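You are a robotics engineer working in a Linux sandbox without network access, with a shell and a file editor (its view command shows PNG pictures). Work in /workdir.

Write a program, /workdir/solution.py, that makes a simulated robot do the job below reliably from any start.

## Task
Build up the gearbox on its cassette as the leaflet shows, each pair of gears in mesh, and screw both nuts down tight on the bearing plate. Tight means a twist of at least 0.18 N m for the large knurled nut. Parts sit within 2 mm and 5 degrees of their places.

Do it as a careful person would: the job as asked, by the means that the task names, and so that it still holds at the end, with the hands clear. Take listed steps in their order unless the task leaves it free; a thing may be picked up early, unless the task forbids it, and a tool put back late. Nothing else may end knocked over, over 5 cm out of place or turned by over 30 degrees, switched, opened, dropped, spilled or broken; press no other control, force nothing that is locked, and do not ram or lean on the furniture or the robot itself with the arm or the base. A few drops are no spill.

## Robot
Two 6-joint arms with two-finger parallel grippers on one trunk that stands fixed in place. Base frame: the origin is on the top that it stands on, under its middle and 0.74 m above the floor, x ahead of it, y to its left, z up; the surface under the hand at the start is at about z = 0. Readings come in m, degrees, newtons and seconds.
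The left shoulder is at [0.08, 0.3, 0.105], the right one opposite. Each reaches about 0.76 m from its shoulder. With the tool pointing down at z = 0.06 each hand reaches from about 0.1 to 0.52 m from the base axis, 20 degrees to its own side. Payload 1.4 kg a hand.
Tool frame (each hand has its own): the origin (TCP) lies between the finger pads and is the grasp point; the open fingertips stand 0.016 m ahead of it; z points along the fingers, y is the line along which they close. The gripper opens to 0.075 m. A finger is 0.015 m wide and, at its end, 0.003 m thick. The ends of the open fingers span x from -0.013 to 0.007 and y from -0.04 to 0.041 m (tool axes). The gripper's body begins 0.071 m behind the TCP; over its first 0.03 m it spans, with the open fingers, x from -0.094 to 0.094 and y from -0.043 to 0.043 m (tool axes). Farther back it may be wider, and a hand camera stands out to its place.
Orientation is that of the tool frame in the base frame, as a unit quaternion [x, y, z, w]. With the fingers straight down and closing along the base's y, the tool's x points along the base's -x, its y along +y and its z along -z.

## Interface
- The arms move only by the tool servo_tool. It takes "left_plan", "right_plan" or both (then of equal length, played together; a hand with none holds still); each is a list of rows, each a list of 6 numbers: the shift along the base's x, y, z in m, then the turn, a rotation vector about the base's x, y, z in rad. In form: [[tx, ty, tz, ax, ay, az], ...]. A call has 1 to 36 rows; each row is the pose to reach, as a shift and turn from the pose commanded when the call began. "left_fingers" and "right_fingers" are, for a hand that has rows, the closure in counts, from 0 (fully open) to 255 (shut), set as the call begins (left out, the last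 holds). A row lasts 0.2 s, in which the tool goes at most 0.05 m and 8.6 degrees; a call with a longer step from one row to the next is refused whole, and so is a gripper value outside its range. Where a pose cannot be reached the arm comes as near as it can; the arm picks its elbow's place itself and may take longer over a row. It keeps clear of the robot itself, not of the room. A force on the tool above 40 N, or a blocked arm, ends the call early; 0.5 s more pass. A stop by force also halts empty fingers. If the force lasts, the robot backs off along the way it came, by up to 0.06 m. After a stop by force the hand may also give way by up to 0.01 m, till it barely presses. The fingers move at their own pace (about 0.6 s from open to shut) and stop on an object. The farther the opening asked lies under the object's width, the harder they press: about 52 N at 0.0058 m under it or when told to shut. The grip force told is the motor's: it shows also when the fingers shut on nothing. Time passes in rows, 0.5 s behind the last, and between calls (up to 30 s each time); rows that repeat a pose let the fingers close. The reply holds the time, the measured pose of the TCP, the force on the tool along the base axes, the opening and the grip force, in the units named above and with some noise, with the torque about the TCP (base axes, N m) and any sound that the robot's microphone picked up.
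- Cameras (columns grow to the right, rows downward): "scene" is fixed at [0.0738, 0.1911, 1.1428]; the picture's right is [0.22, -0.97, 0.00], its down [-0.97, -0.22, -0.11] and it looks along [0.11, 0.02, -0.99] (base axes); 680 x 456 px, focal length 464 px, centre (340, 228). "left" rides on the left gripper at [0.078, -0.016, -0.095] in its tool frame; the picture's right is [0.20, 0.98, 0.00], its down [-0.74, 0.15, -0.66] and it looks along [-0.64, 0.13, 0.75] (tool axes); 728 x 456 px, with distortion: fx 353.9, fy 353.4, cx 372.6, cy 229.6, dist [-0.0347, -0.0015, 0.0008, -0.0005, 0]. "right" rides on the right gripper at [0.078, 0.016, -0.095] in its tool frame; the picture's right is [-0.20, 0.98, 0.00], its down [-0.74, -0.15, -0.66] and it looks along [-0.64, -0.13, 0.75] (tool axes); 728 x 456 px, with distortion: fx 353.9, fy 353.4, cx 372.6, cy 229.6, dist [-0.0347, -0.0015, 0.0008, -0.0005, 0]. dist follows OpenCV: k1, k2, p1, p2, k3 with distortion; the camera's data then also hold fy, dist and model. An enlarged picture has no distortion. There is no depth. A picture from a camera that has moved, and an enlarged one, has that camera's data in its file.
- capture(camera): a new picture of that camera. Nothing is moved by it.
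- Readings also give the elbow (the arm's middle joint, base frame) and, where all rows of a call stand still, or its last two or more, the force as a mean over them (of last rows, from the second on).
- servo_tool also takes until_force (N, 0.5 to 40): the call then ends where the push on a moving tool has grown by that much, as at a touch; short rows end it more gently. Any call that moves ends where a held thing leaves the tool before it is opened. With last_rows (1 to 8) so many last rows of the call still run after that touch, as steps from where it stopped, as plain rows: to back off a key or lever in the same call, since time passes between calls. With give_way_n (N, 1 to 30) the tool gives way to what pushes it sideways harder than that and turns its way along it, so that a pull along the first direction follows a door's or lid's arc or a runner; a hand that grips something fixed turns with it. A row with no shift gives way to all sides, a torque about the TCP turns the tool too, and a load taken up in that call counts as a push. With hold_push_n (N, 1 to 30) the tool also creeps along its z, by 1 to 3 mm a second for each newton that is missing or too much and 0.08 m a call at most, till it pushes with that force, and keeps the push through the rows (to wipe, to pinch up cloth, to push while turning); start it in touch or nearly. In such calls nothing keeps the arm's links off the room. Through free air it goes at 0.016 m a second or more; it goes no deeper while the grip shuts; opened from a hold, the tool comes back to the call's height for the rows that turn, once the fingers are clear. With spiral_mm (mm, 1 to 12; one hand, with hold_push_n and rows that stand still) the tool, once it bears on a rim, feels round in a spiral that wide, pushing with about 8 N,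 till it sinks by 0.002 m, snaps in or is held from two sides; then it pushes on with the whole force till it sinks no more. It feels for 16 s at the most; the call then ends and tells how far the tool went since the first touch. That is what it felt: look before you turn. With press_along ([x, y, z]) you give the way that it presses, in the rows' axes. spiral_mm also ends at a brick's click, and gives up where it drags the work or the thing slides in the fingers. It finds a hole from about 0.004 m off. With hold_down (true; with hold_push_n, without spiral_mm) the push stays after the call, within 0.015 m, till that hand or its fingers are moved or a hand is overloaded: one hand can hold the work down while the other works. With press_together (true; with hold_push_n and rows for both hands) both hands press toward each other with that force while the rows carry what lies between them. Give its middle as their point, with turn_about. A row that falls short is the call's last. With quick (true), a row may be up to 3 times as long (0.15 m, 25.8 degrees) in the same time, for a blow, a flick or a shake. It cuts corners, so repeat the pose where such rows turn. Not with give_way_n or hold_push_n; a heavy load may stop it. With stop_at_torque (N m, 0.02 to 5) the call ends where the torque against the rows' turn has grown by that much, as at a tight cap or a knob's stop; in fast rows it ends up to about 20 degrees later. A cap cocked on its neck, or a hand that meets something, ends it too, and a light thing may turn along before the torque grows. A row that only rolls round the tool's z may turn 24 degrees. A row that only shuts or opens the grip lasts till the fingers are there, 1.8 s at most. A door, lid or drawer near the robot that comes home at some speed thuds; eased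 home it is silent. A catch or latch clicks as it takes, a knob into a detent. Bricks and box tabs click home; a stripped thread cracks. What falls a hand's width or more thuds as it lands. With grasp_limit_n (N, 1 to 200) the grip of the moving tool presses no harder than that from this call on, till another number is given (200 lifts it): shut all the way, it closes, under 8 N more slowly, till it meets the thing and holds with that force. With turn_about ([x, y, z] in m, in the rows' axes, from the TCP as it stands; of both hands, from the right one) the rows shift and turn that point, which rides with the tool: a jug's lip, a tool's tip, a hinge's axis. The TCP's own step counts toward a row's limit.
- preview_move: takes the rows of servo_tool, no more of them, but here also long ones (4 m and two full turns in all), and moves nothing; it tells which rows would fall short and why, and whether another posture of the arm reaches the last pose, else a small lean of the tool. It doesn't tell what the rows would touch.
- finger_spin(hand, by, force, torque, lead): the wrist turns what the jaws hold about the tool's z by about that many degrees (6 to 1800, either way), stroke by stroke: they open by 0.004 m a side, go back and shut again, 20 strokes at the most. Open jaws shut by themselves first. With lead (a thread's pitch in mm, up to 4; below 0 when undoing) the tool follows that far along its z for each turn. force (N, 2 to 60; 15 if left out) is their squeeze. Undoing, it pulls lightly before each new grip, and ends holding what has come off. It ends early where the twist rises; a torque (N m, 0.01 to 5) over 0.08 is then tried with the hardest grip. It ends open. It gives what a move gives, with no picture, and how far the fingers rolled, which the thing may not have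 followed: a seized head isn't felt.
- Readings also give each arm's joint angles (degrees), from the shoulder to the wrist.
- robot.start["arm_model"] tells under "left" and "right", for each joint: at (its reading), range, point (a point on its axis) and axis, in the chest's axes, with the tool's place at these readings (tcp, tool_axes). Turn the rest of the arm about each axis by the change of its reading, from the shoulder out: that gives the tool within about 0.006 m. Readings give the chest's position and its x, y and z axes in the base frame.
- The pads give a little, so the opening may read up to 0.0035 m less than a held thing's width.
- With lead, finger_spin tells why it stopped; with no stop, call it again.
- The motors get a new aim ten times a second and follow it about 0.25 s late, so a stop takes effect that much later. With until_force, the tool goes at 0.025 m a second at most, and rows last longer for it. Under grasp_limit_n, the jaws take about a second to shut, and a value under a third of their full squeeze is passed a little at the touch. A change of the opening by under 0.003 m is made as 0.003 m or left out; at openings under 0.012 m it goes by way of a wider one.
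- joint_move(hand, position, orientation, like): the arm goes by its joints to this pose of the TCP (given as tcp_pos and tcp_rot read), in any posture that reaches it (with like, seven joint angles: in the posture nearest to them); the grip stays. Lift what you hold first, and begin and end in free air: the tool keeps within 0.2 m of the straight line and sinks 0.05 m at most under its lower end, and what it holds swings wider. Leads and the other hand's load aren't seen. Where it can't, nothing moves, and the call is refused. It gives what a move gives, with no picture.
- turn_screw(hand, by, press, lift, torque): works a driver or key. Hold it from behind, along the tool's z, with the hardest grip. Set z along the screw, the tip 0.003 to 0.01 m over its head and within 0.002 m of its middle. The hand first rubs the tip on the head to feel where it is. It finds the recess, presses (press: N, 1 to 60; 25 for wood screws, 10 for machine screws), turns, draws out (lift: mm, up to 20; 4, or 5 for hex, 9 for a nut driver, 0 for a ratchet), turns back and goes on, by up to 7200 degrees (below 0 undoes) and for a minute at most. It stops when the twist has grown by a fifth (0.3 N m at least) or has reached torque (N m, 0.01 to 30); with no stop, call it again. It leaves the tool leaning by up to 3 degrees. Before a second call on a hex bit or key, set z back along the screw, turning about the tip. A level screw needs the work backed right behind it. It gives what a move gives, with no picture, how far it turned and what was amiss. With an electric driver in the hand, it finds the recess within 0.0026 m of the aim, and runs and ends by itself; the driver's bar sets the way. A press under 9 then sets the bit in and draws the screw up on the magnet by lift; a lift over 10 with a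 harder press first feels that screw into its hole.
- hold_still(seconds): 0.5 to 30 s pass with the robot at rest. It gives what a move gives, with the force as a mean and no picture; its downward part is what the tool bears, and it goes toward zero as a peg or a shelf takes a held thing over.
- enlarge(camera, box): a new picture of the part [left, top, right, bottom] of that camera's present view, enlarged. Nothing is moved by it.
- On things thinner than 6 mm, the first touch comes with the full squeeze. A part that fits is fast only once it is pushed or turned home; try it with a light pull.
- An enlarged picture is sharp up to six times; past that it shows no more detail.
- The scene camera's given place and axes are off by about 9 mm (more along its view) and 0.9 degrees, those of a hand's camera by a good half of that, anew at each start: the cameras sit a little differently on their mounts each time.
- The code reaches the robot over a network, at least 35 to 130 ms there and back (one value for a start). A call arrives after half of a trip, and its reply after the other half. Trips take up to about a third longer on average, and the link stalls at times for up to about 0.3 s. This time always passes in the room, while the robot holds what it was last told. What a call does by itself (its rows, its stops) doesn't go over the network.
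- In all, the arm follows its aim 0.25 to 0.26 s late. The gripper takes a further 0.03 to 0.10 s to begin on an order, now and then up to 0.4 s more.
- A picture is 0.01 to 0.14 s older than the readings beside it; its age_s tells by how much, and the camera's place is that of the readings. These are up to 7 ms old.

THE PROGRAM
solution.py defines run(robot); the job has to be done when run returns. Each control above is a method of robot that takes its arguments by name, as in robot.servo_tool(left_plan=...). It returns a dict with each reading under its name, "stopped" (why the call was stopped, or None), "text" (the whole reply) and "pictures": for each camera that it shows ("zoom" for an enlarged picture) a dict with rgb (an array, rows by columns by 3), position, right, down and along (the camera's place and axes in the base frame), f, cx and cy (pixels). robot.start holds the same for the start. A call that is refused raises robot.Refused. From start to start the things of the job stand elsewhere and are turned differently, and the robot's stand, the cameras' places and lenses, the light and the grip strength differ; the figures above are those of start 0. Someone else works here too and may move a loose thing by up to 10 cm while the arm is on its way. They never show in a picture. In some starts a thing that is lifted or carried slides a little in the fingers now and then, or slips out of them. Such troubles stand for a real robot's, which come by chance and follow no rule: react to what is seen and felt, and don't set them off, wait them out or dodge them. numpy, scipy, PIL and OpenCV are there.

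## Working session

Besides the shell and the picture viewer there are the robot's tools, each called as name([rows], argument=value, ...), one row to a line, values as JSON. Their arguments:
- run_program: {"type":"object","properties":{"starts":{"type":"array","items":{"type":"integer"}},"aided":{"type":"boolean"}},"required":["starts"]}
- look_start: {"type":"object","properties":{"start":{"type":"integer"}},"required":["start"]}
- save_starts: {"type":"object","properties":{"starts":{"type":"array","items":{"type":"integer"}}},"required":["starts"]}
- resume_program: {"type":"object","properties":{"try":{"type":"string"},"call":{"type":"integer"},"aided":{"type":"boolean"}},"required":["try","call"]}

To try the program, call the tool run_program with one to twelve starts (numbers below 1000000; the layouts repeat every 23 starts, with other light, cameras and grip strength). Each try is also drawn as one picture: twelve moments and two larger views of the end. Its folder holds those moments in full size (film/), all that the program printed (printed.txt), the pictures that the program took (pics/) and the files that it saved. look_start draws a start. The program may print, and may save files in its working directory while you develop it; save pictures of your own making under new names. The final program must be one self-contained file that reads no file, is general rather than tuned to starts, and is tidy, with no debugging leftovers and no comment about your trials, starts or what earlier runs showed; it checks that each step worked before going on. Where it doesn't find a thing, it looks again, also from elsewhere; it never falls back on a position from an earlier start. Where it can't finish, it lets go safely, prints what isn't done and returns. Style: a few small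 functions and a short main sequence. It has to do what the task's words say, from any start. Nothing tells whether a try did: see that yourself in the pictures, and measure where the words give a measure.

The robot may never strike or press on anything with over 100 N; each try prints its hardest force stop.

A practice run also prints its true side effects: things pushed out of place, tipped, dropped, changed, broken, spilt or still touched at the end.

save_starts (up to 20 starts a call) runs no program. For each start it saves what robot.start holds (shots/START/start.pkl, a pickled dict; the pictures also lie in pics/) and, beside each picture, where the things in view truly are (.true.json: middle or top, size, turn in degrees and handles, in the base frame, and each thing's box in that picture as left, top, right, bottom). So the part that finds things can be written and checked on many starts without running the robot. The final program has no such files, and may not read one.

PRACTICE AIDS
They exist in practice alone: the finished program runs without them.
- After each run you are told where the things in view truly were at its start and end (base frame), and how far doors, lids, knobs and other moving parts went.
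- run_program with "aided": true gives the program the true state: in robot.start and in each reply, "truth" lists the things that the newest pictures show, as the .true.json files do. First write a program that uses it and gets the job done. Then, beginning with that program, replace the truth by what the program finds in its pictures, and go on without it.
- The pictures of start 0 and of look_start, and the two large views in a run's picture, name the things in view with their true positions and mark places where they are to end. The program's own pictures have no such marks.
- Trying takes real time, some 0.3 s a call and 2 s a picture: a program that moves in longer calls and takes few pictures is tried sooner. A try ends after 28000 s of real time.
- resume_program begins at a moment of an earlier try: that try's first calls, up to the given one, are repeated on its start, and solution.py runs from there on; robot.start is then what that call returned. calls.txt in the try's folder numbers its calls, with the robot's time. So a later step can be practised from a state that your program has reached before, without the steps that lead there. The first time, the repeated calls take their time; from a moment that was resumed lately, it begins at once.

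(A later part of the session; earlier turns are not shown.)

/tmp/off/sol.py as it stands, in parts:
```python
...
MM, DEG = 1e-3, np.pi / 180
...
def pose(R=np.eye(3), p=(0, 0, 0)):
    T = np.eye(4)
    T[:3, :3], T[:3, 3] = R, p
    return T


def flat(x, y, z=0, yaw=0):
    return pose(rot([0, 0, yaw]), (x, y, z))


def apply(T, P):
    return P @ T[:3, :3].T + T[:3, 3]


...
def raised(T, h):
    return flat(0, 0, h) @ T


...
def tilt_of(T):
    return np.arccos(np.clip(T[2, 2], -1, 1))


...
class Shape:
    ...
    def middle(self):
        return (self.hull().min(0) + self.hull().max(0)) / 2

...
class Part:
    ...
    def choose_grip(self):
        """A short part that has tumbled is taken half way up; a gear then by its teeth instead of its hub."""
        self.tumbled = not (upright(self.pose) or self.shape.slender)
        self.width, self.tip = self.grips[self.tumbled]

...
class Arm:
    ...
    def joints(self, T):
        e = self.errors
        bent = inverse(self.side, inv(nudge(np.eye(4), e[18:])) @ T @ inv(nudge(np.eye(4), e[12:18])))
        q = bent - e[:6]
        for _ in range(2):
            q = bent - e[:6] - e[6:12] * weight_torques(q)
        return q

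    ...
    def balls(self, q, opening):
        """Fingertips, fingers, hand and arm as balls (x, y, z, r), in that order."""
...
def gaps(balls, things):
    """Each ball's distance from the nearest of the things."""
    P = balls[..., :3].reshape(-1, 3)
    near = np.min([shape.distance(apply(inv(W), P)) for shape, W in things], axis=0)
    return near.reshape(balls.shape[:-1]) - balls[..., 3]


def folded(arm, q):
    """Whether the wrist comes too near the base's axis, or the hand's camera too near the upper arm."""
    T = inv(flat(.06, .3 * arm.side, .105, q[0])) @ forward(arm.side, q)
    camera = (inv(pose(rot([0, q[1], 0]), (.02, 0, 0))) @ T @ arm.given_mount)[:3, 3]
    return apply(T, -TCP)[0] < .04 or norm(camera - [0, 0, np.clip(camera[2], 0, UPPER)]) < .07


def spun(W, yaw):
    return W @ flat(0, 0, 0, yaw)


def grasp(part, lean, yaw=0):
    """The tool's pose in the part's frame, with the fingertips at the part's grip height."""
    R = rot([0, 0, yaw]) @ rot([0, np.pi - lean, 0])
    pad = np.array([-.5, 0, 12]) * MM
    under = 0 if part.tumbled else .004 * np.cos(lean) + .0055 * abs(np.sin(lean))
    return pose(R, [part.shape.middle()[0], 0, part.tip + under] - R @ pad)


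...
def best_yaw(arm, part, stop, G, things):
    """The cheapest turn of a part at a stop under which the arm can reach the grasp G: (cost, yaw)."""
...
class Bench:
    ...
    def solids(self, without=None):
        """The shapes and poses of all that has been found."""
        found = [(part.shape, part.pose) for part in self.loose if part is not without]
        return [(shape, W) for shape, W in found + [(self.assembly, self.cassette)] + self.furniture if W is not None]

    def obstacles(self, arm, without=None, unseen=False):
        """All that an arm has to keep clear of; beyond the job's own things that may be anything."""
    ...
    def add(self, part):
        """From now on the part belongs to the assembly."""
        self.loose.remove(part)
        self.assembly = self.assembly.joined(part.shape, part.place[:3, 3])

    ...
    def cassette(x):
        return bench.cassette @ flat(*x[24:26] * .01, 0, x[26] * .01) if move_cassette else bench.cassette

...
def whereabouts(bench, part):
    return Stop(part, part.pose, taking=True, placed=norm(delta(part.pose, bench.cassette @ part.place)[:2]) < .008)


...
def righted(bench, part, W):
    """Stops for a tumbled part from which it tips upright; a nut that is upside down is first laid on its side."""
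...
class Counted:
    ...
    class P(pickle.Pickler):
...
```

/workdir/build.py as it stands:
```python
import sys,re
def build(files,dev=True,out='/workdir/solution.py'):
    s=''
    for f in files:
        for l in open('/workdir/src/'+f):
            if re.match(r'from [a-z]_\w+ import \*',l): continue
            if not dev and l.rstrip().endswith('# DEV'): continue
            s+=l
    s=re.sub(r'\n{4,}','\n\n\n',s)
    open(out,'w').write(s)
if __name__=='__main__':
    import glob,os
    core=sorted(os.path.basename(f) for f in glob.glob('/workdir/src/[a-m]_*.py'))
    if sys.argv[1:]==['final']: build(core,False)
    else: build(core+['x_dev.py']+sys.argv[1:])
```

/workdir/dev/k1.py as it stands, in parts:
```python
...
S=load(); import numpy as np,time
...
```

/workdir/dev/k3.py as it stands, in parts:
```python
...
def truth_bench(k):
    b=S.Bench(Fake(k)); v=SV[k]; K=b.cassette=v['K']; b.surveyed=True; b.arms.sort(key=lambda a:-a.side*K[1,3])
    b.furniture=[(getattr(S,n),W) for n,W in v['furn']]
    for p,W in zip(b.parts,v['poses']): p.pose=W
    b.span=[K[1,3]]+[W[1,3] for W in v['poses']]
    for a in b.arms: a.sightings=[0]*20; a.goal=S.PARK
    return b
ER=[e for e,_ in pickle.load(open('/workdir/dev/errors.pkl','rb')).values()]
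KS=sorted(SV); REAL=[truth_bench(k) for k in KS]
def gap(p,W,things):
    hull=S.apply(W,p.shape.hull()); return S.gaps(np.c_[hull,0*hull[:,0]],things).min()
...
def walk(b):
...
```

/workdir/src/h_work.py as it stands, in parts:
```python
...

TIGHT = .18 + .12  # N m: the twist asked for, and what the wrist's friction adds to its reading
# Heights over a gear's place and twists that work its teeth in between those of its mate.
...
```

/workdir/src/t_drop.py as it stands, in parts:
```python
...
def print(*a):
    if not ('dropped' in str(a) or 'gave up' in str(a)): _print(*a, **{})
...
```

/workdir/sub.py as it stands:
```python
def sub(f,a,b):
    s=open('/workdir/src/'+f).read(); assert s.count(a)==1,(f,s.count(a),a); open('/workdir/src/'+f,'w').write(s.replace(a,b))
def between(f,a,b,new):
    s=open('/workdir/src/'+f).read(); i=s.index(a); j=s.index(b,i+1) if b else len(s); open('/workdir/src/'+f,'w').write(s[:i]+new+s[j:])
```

View /workdir/view/n1.png

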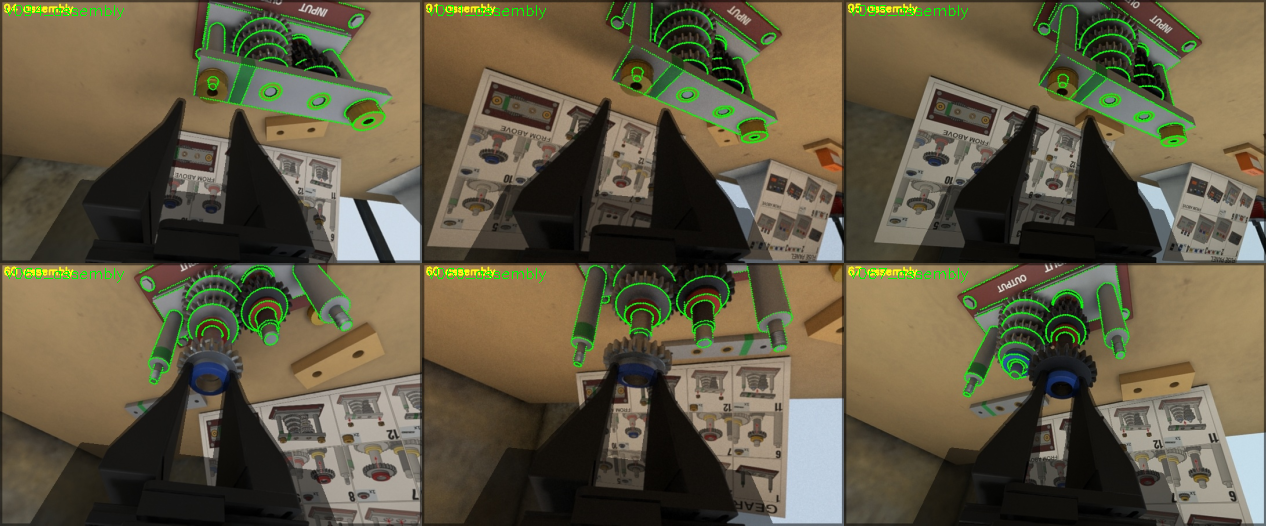

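```bash
cd /workdir && python3 - <<'E'
from sub import *
sub('h_work.py','TIGHT = .18 + .12 ','TIGHT = .18 + .15 ')
E
cat dev/k3.py; nproc; cat dev/k4.py | head -40
```

```text
# planner stress test on reshuffled layouts
from k1 import *
from multiprocessing import Pool
cv2.setNumThreads(1)
SV=pickle.load(open('/workdir/dev/surveyed.pkl','rb'))
def truth_bench(k):
    b=S.Bench(Fake(k)); v=SV[k]; K=b.cassette=v['K']; b.surveyed=True; b.arms.sort(key=lambda a:-a.side*K[1,3])
    b.furniture=[(getattr(S,n),W) for n,W in v['furn']]
    for p,W in zip(b.parts,v['poses']): p.pose=W
    b.span=[K[1,3]]+[W[1,3] for W in v['poses']]
    for a in b.arms: a.sightings=[0]*20; a.goal=S.PARK
    return b
ER=[e for e,_ in pickle.load(open('/workdir/dev/errors.pkl','rb')).values()]
KS=sorted(SV); REAL=[truth_bench(k) for k in KS]
def gap(p,W,things):
    hull=S.apply(W,p.shape.hull()); return S.gaps(np.c_[hull,0*hull[:,0]],things).min()
def shuffled(seed):
    rng=np.random.default_rng(seed); k=KS[seed%len(KS)]; b=truth_bench(k); K=b.cassette
    peers=[r for r in REAL if abs(r.cassette[1,3]-K[1,3])<.16 and abs(r.cassette[0,3]-K[0,3])<.1]
    for a in b.arms: a.errors=ER[rng.integers(len(ER))]
    b.span=[K[1,3]]; movers=[i for i,p in enumerate(b.parts) if p.name!='output shaft']
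    for i in movers: b.parts[i].pose=None
    for i in rng.permutation(movers):
        p=b.parts[i]
        for _ in range(2000):
            r=peers[rng.integers(len(peers))]; W=r.parts[i].pose
            if W is None or W[2,3]>.004 and S.upright(W): continue
            xy=W[:2,3]+(K-r.cassette)[:2,3]*rng.integers(2)+rng.normal(0,.025,2)
            V=S.flat(*xy,0,rng.uniform(0,6.3) if p.name!='plate' else S.yaw_of(W)+rng.normal(0,.3))@(np.eye(4) if S.upright(W) else p.shape.rests[1])
            near=min(norm(xy-[.06,s*.3]) for s in (1,-1))
            if near<.095 or near>.525 or xy[0]<0 or abs(xy[1]-K[1,3])>.45: continue
            if gap(p,V,[t for t in b.solids() if t[0] is not S.CASSETTE])>.022 and gap(p,V,[(S.STAND,np.eye(4)),(S.CASSETTE,K)])>.008: p.pose=V; b.span.append(xy[1]); break
    return b
def walk(b):
    out=[]
    def go(arm,T,op):
        q=T if T.ndim==1 else arm.joints(T); n=len(S.route(arm,q,op,b.obstacles(arm))); arm.goal=q; return n
    fails=[]
    for p in list(b.loose):
        o=''; home=p.pose
        for a in b.arms: a.mishaps=[]
        for tries in range(4):
          try:
            while p.pose is not None:
                arm,G,yaw,stop=S.choose(b,p); st=S.whereabouts(b,p)
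                o+='%s%d'%('' if arm is b.arms[0] else 'X',round(np.arccos(-G[2,2])/DEG))
                go(arm,S.raised(S.spun(st.pose,yaw)@G,st.lift),st.opening); arm.load=(p,inv(G))
                y=S.best_yaw(arm,p,stop,G,b.obstacles(arm))[1]
                go(arm,S.raised(S.spun(stop.pose,y),stop.lift)@G,p.width); arm.load=None; home=p.pose=stop.pose
                if stop.placed: break
                o+='>'; p.set_downs+=1
                if p.set_downs>5: raise S.Setback('loop')
            else: o='?'
            break
          except S.Setback as e:
            o+='#'+str(e)[3:8]; p.pose=home
            for a in b.arms: a.load=None; a.mishaps.append(a.goal)
        else: fails.append((p.name,home[:2,3].round(3),round(S.tilt_of(home)/DEG)))
        out.append(o); b.add(p)
    return out,fails
def job(seed):
    t0=time.time(); b=shuffled(seed); out,fails=walk(b)
    print(seed,b.cassette[:2,3],' '.join(out),round(time.time()-t0),'FAIL %s'%fails if fails else '',flush=True)
if __name__=='__main__':
  if len(sys.argv)==1:
    for k,b in zip(KS,REAL):
        ps=[p for p in b.parts if p.pose is not None and p.name!='output shaft']
        f=lambda th:round(1e3*min(gap(p,p.pose,th(p)) for p in ps))
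        print(k,b.cassette[:2,3],len(ps),'parts',f(lambda p:[(q.shape,q.pose) for q in ps if q is not p]),'cass',f(lambda p:[(S.CASSETTE,b.cassette)]),'leaf',f(lambda p:b.furniture[:1]),'block',f(lambda p:b.furniture[1:] or b.furniture),'stand',f(lambda p:[(S.STAND,np.eye(4))]),'reach',np.round([g(min(norm(p.pose[:2,3]-[.06,s*.3]) for s in (1,-1)) for p in ps) for g in (min,max)],3))
  else:
    with Pool(2) as P: P.map(job,range(int(sys.argv[1]),int(sys.argv[2])),1)
2
from k3 import *
seed,name=int(sys.argv[1]),sys.argv[2]
b=shuffled(seed)
for p in list(b.loose):
    if p.name==name: break
    b.add(p)
print(p.pose[:3,3],S.yaw_of(p.pose)/DEG,S.tilt_of(p.pose)/DEG,'span',min(b.span),max(b.span),[(q.name,q.pose[:2,3]) for q in b.loose[1:] if q.pose is not None and norm(q.pose[:2,3]-p.pose[:2,3])<.15],[W[:3,3] for _,W in b.furniture])
st=S.whereabouts(b,p)
for arm in b.arms:
  things=b.obstacles(arm,p)
  for lean in S.LEANS:
    for y in (0,np.pi)[:1+len(p.shape.boxes)]:
        G=S.grasp(p,lean,y); res=[]
        for yaw in st.yaws:
            q=[arm.joints(S.raised(S.spun(st.pose,yaw)@G,h)) for h in (0,st.lift)]
            if min(map(S.slack,q))>-20*DEG: res.append((min(map(S.slack,q))/DEG,any(S.folded(arm,x) for x in q),[round(1e3*S.gaps(arm.balls(q[0],st.opening),[t]).min()) for t in things],q[0]/DEG))
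        if res: print(arm.name,round(lean/DEG),round(y/DEG),S.best_yaw(arm,p,st,G,things)[0],max(res,key=lambda r:r[0]))
```

```bash
cd /workdir/dev && cat > k8.py <<'E'
# planner stress test on dropped parts
from k3 import *
def dropped(seed):
    rng=np.random.default_rng(seed); k=KS[seed%len(KS)]; b=truth_bench(k); K=b.cassette
    for a in b.arms: a.errors=ER[rng.integers(len(ER))]
    while True:
        i=rng.integers(len(b.parts)); p=b.parts[i]
        if p.pose is not None: break
    for q in b.parts[:i]: b.add(q); q.pose=None
    home=p.pose[:2,3]; goal=(K@p.place)[:2,3]; p.pose=None
    sh=p.shape
    rest=sh.rests[1] if sh.slender else sh.rests[rng.integers(3)] if sh is S.NUT else sh.rests[2*rng.integers(2)] if 'gear' in p.name else sh.rests[0]
    for _ in range(3000):
        xy=home+(goal-home)*rng.random()+rng.normal(0,.03,2)
        V=S.flat(*xy,0,rng.uniform(0,6.3))@rest
        if gap(p,V,b.solids()+[(S.STAND,np.eye(4))])>.001: p.pose=V; break
    return b,p
def job(seed):
    t0=time.time(); b,p=dropped(seed); V=p.pose
    if V is None: return
    g=[round(1e3*gap(p,V,t)) for t in ([(b.assembly,b.cassette)],[(q.shape,q.pose) for q in b.loose[1:] if q.pose is not None]+b.furniture,[(S.STAND,np.eye(4))])]
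    rest=b.loose[1:]; 
    class L(list):
        pass
    b.furniture+= [(q.shape,q.pose) for q in rest if q.pose is not None]; b.loose=[p]
    out,fails=walk(b)
    print(seed,p.name,round(S.tilt_of(V)/DEG),S.apply(V,p.shape.middle())[:2].round(3),'gaps',g,' '.join(out),round(time.time()-t0),'FAIL' if fails else 'ok',flush=True)
if __name__=='__main__':
    with Pool(2) as P: P.map(job,range(int(sys.argv[1]),int(sys.argv[2])),1)
E
timeout 560 python3 k8.py 0 200 > /tmp/k8.txt 2>&1; grep -c ok /tmp/k8.txt; grep -v " ok" /tmp/k8.txt
```

```text
42
1 blue input gear 180 [0.28 0.37] gaps [94, 123, 137] 180>131>48>30>30>30>#p52>#p30>#p30>#p 30 FAIL
4 nut 93 [0.33 0.12] gaps [8, 90, 240] 78>62>30>30>30>30>#p30>#p30>#p15>#p 21 FAIL
7 blue output gear 180 [ 0.33 -0.29] gaps [264, 147, 178] X180>131>70>45>45>45>#p38>#p60>#p45>#p 24 FAIL
15 blue output gear 180 [0.24 0.01] gaps [24, 37, 165] 138>70>30>30>30>30>#p45>#p60>#p30>#p 11 FAIL
12 nut 180 [0.39 0.49] gaps [235, 103, 297] 132>93>62>30>30>30>#p52>#p8>#p30>#p 27 FAIL
19 white output gear 180 [0.34 0.01] gaps [11, 72, 258] 176>131>78>34>34>34>#p45>#p60>#p34>#p 34 FAIL
21 yellow output gear 180 [ 0.21 -0.35] gaps [23, 3, 70] 180>131>56>30>30>30>#p45>#p15>#p45>#p 34 FAIL
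23 yellow output gear 180 [ 0.12 -0.06] gaps [148, 162, 55] 131>63>30>30>30>30>#p15>#p8>#p30>#p 21 FAIL
32 nut 93 [0.21 0.23] gaps [46, 22, 100] #grasp#grasp#grasp#grasp 3 FAIL
29 red input gear 180 [0.23 0.18] gaps [20, 94, 117] 131>48>34>30>30>30>#p26>#p15>#p22>#p 15 FAIL
33 yellow output gear 180 [0.31 0.03] gaps [1, 98, 229] 176>131>78>34>34>34>#p45>#p60>#p34>#p 35 FAIL
37 red input gear 180 [0.33 0.51] gaps [236, 61, 236] 180>131>48>30>30>30>#p52>#p30>#p30>#p 41 FAIL
45 blue input gear 180 [0.21 0.26] gaps [34, 192, 73] 131>48>30>30>30>30>#p30>#p30>#p15>#p 20 FAIL
47 red output gear 180 [ 0.23 -0.01] gaps [45, 151, 157] 138>70>30>30>30>30>#p45>#p60>#p30>#p 12 FAIL
48 yellow input gear 180 [0.38 0.35] gaps [77, 43, 237] 131>52>30>30>30>30>#p45>#p15>#p0>#p 11 FAIL
53 blue output gear 180 [ 0.26 -0.19] gaps [171, 114, 140] 131>93>56>30>30>30>#p15>#p15>#p45>#p 18 FAIL
50 blue input gear 180 [0.16 0.13] gaps [30, 176, 64] 180>131>63>30>30>30>#p30>#p34>#p15>#p 35 FAIL
55 blue input gear 180 [0.42 0.37] gaps [99, 44, 273] 131>63>30>30>30>30>#p45>#p60>#p30>#p 11 FAIL
58 red output gear 180 [ 0.25 -0.13] gaps [161, 81, 142] 131>70>38>38>38>38>#p45>#p60>#p38>#p 11 FAIL
54 white output gear 180 [0.21 0.01] gaps [43, 81, 125] 180>131>78>34>34>34>#p45>#p60>#p34>#p 34 FAIL
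59 blue input gear 180 [ 0.23 -0.23] gaps [54, 142, 98] 131>52>30>30>30>30>#p8>#p30>#p8>#p 13 FAIL
61 blue input gear 180 [0.42 0.12] gaps [50, 75, 311] 131>78>30>30>30>30>#p30>#p30>#p15>#p 16 FAIL
62 red output gear 180 [ 0.16 -0.43] gaps [29, 109, 45] 180>131>56>30>30>30>#p45>#p15>#p0>#p 33 FAIL
64 nut 93 [ 0.15 -0.16] gaps [93, 238, 57] 62>30>30>30>30>30>#p30>#p30>#p15>#p 13 FAIL
65 red input gear 180 [0.31 0.4 ] gaps [122, 46, 184] 138>48>30>30>30>30>#p15>#p8>#p45>#p 12 FAIL
68 red output gear 180 [0.19 0.07] gaps [55, 70, 125] 180>131>48>30>30>30>#p26>#p22>#p22>#p 39 FAIL
69 blue output gear 180 [0.23 0.16] gaps [5, 106, 115] 176>131>52>30>30>30>#p45>#p15>#p0>#p 55 FAIL
70 white output gear 180 [ 0.42 -0.02] gaps [55, 2, 333] 180>131#free 131#free 131#free 131#free  50 FAIL
63 nut 180 [0.31 0.19] gaps [2, 88, 194] 158>132>62>30>30>30>#p45>#p15>#p0>#p 236 FAIL
```

```bash
cd /workdir/dev && grep shaft /tmp/k8.txt; sed -i 's/home=p.pose=stop.pose$/home=p.pose=stop.pose if stop.placed or not .3<S.tilt_of(stop.pose)<70*DEG else S.flat(*stop.pose[:2,3])/' k3.py && cat > k9.py <<'E'
from k8 import *
b,p=dropped(int(sys.argv[1])); p.choose_grip()
print(p.name,p.pose.round(3),b.cassette[:2,3])
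st=S.whereabouts(b,p); print(len(S.righted(b,p,p.pose)))
for arm in b.arms:
  things=b.obstacles(arm,p)
  for lean in np.outer(S.tilt_of(p.pose)+np.array([0,-15,15,-30,30,-45,45])*DEG,[1,-1]).ravel():
        G=S.grasp(p,lean,0); res=[]
        for yaw in st.yaws:
            T=S.spun(st.pose,yaw)@G
            if T[2,2]>-.3: continue
            q=[arm.joints(S.raised(T,h)) for h in (0,st.lift)]
            if min(map(S.slack,q))>-20*DEG: print(arm.name,round(lean/DEG),round(yaw/DEG),S.best_yaw(arm,p,st,G,things)[0],round(min(map(S.slack,q))/DEG),any(S.folded(arm,x) for x in q),[round(1e3*S.gaps(arm.balls(q[0],st.opening),[t]).min()) for t in things],(q[0]/DEG).round())
E
python3 k9.py 32
```

```text
3 input shaft 97 [0.23 0.15] gaps [11, 43, 110] 97>65 6 ok
8 output shaft 92 [0.44 0.26] gaps [13, 14, 258] 65 3 ok
10 output shaft 92 [0.43 0.27] gaps [49, 7, 277] 114>65 12 ok
18 input shaft 97 [ 0.46 -0.24] gaps [59, 13, 298] 97>65 10 ok
20 output shaft 92 [0.4  0.12] gaps [5, 1, 301] 70 11 ok
27 input shaft 97 [0.25 0.35] gaps [96, 37, 123] 70 6 ok
28 output shaft 92 [0.39 0.09] gaps [4, 13, 281] 65 10 ok
39 output shaft 92 [ 0.34 -0.24] gaps [10, 19, 207] 70 4 ok
46 output shaft 92 [0.43 0.24] gaps [21, 29, 265] 92>65 7 ok
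52 output shaft 92 [0.39 0.27] gaps [14, 2, 224] 92>65 8 ok
66 output shaft 92 [0.47 0.17] gaps [48, 7, 318] 55 7 ok
nut [[-0.04  0.51  0.86  0.21]
 [ 0.03  0.86 -0.51  0.23]
 [-1.    0.   -0.05  0.01]
 [ 0.    0.    0.    1.  ]] [0.32 0.16]
6
left 93 0 inf 25 False [9, -2, 250, 417, 351, 14, -5, 249, 173, 319] [-26.  -6. 135.  54.   1.   1.]
left 78 0 inf 15 False [8, 31, 259, 394, 349, 8, -10, 208, 151, 327] [-27.   9. 123.  65.   0.   0.]
left 108 0 inf 29 True [8, -24, 233, 423, 353, 19, 10, 271, 196, 310] [-25. -23. 146.  45.   3.   2.]
left 63 0 inf 5 False [7, 67, 266, 384, 348, 1, -36, 161, 117, 331] [-28.  24. 113.  75.  -0.  -0.]
left 123 0 inf 18 True [7, -24, 221, 429, 355, 22, 32, 295, 221, 301] [-23. -43. 157.  39.   5.   3.]
left 48 0 inf -4 False [-4, 102, 266, 387, 346, -3, -34, 124, 93, 331] [-28.  39. 103.  86.  -1.  -1.]
left 138 0 inf 8 True [7, -24, 217, 436, 356, 23, 41, 313, 241, 293] [-19. -66. 167.  37.   9.   5.]
right 93 0 inf -15 False [1, 3, 245, 22, 345, 10, -6, 256, 182, 322] [ 69.  73.  13.  95.   0. 101.]
right -93 180 inf -15 False [-2, 21, 230, 32, 372, 8, 15, 282, 222, 301] [ 78.  74.  13.  94.  -0. -70.]
right 78 0 inf -15 False [4, 33, 256, 52, 329, 11, -11, 232, 159, 328] [ 64.  75.  13.  92. -15.  97.]
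right -78 180 inf -15 False [-2, 38, 245, 43, 357, 15, -12, 252, 194, 315] [ 73.  73.  13.  92. -15. -74.]
right 108 0 inf -15 False [-2, -18, 241, -2, 362, 3, 15, 279, 206, 314] [ 74.  73.  13.  99.  15. 107.]
right -108 180 inf -15 False [-2, -27, 213, -6, 387, 8, 43, 312, 251, 293] [ 82.  76.  13.  98.  14. -65.]
right 63 0 inf -15 False [5, 68, 253, 86, 319, 2, -36, 197, 128, 338] [ 60.  78.  13.  90. -30.  92.]
right -63 180 inf -15 False [2, 61, 256, 64, 340, 21, -23, 226, 169, 327] [ 68.  73.  13.  90. -30. -78.]
right 123 0 inf -20 False [-2, -20, 232, 20, 378, 6, 39, 303, 230, 305] [ 78.  74.  13. 104.  29. 113.]
right -123 180 inf -18 False [-2, -42, 207, -39, 402, 19, 49, 322, 255, 294] [ 85.  79.  13. 103.  27. -59.]
right 48 0 inf -15 False [-5, 99, 249, 119, 316, -1, -35, 150, 80, 335] [ 57.  82.  13.  89. -45.  88.]
right -48 180 inf -15 False [4, 87, 258, 90, 325, 15, -24, 207, 153, 333] [ 63.  75.  13.  89. -45. -82.]
```

```bash
cd /workdir && (cd dev && python3 k2.py 0 | tail -2) && python3 build.py
```

```text
nut: the wrist feels a twist of 0.40 N m
nut 94 920 5.5
```

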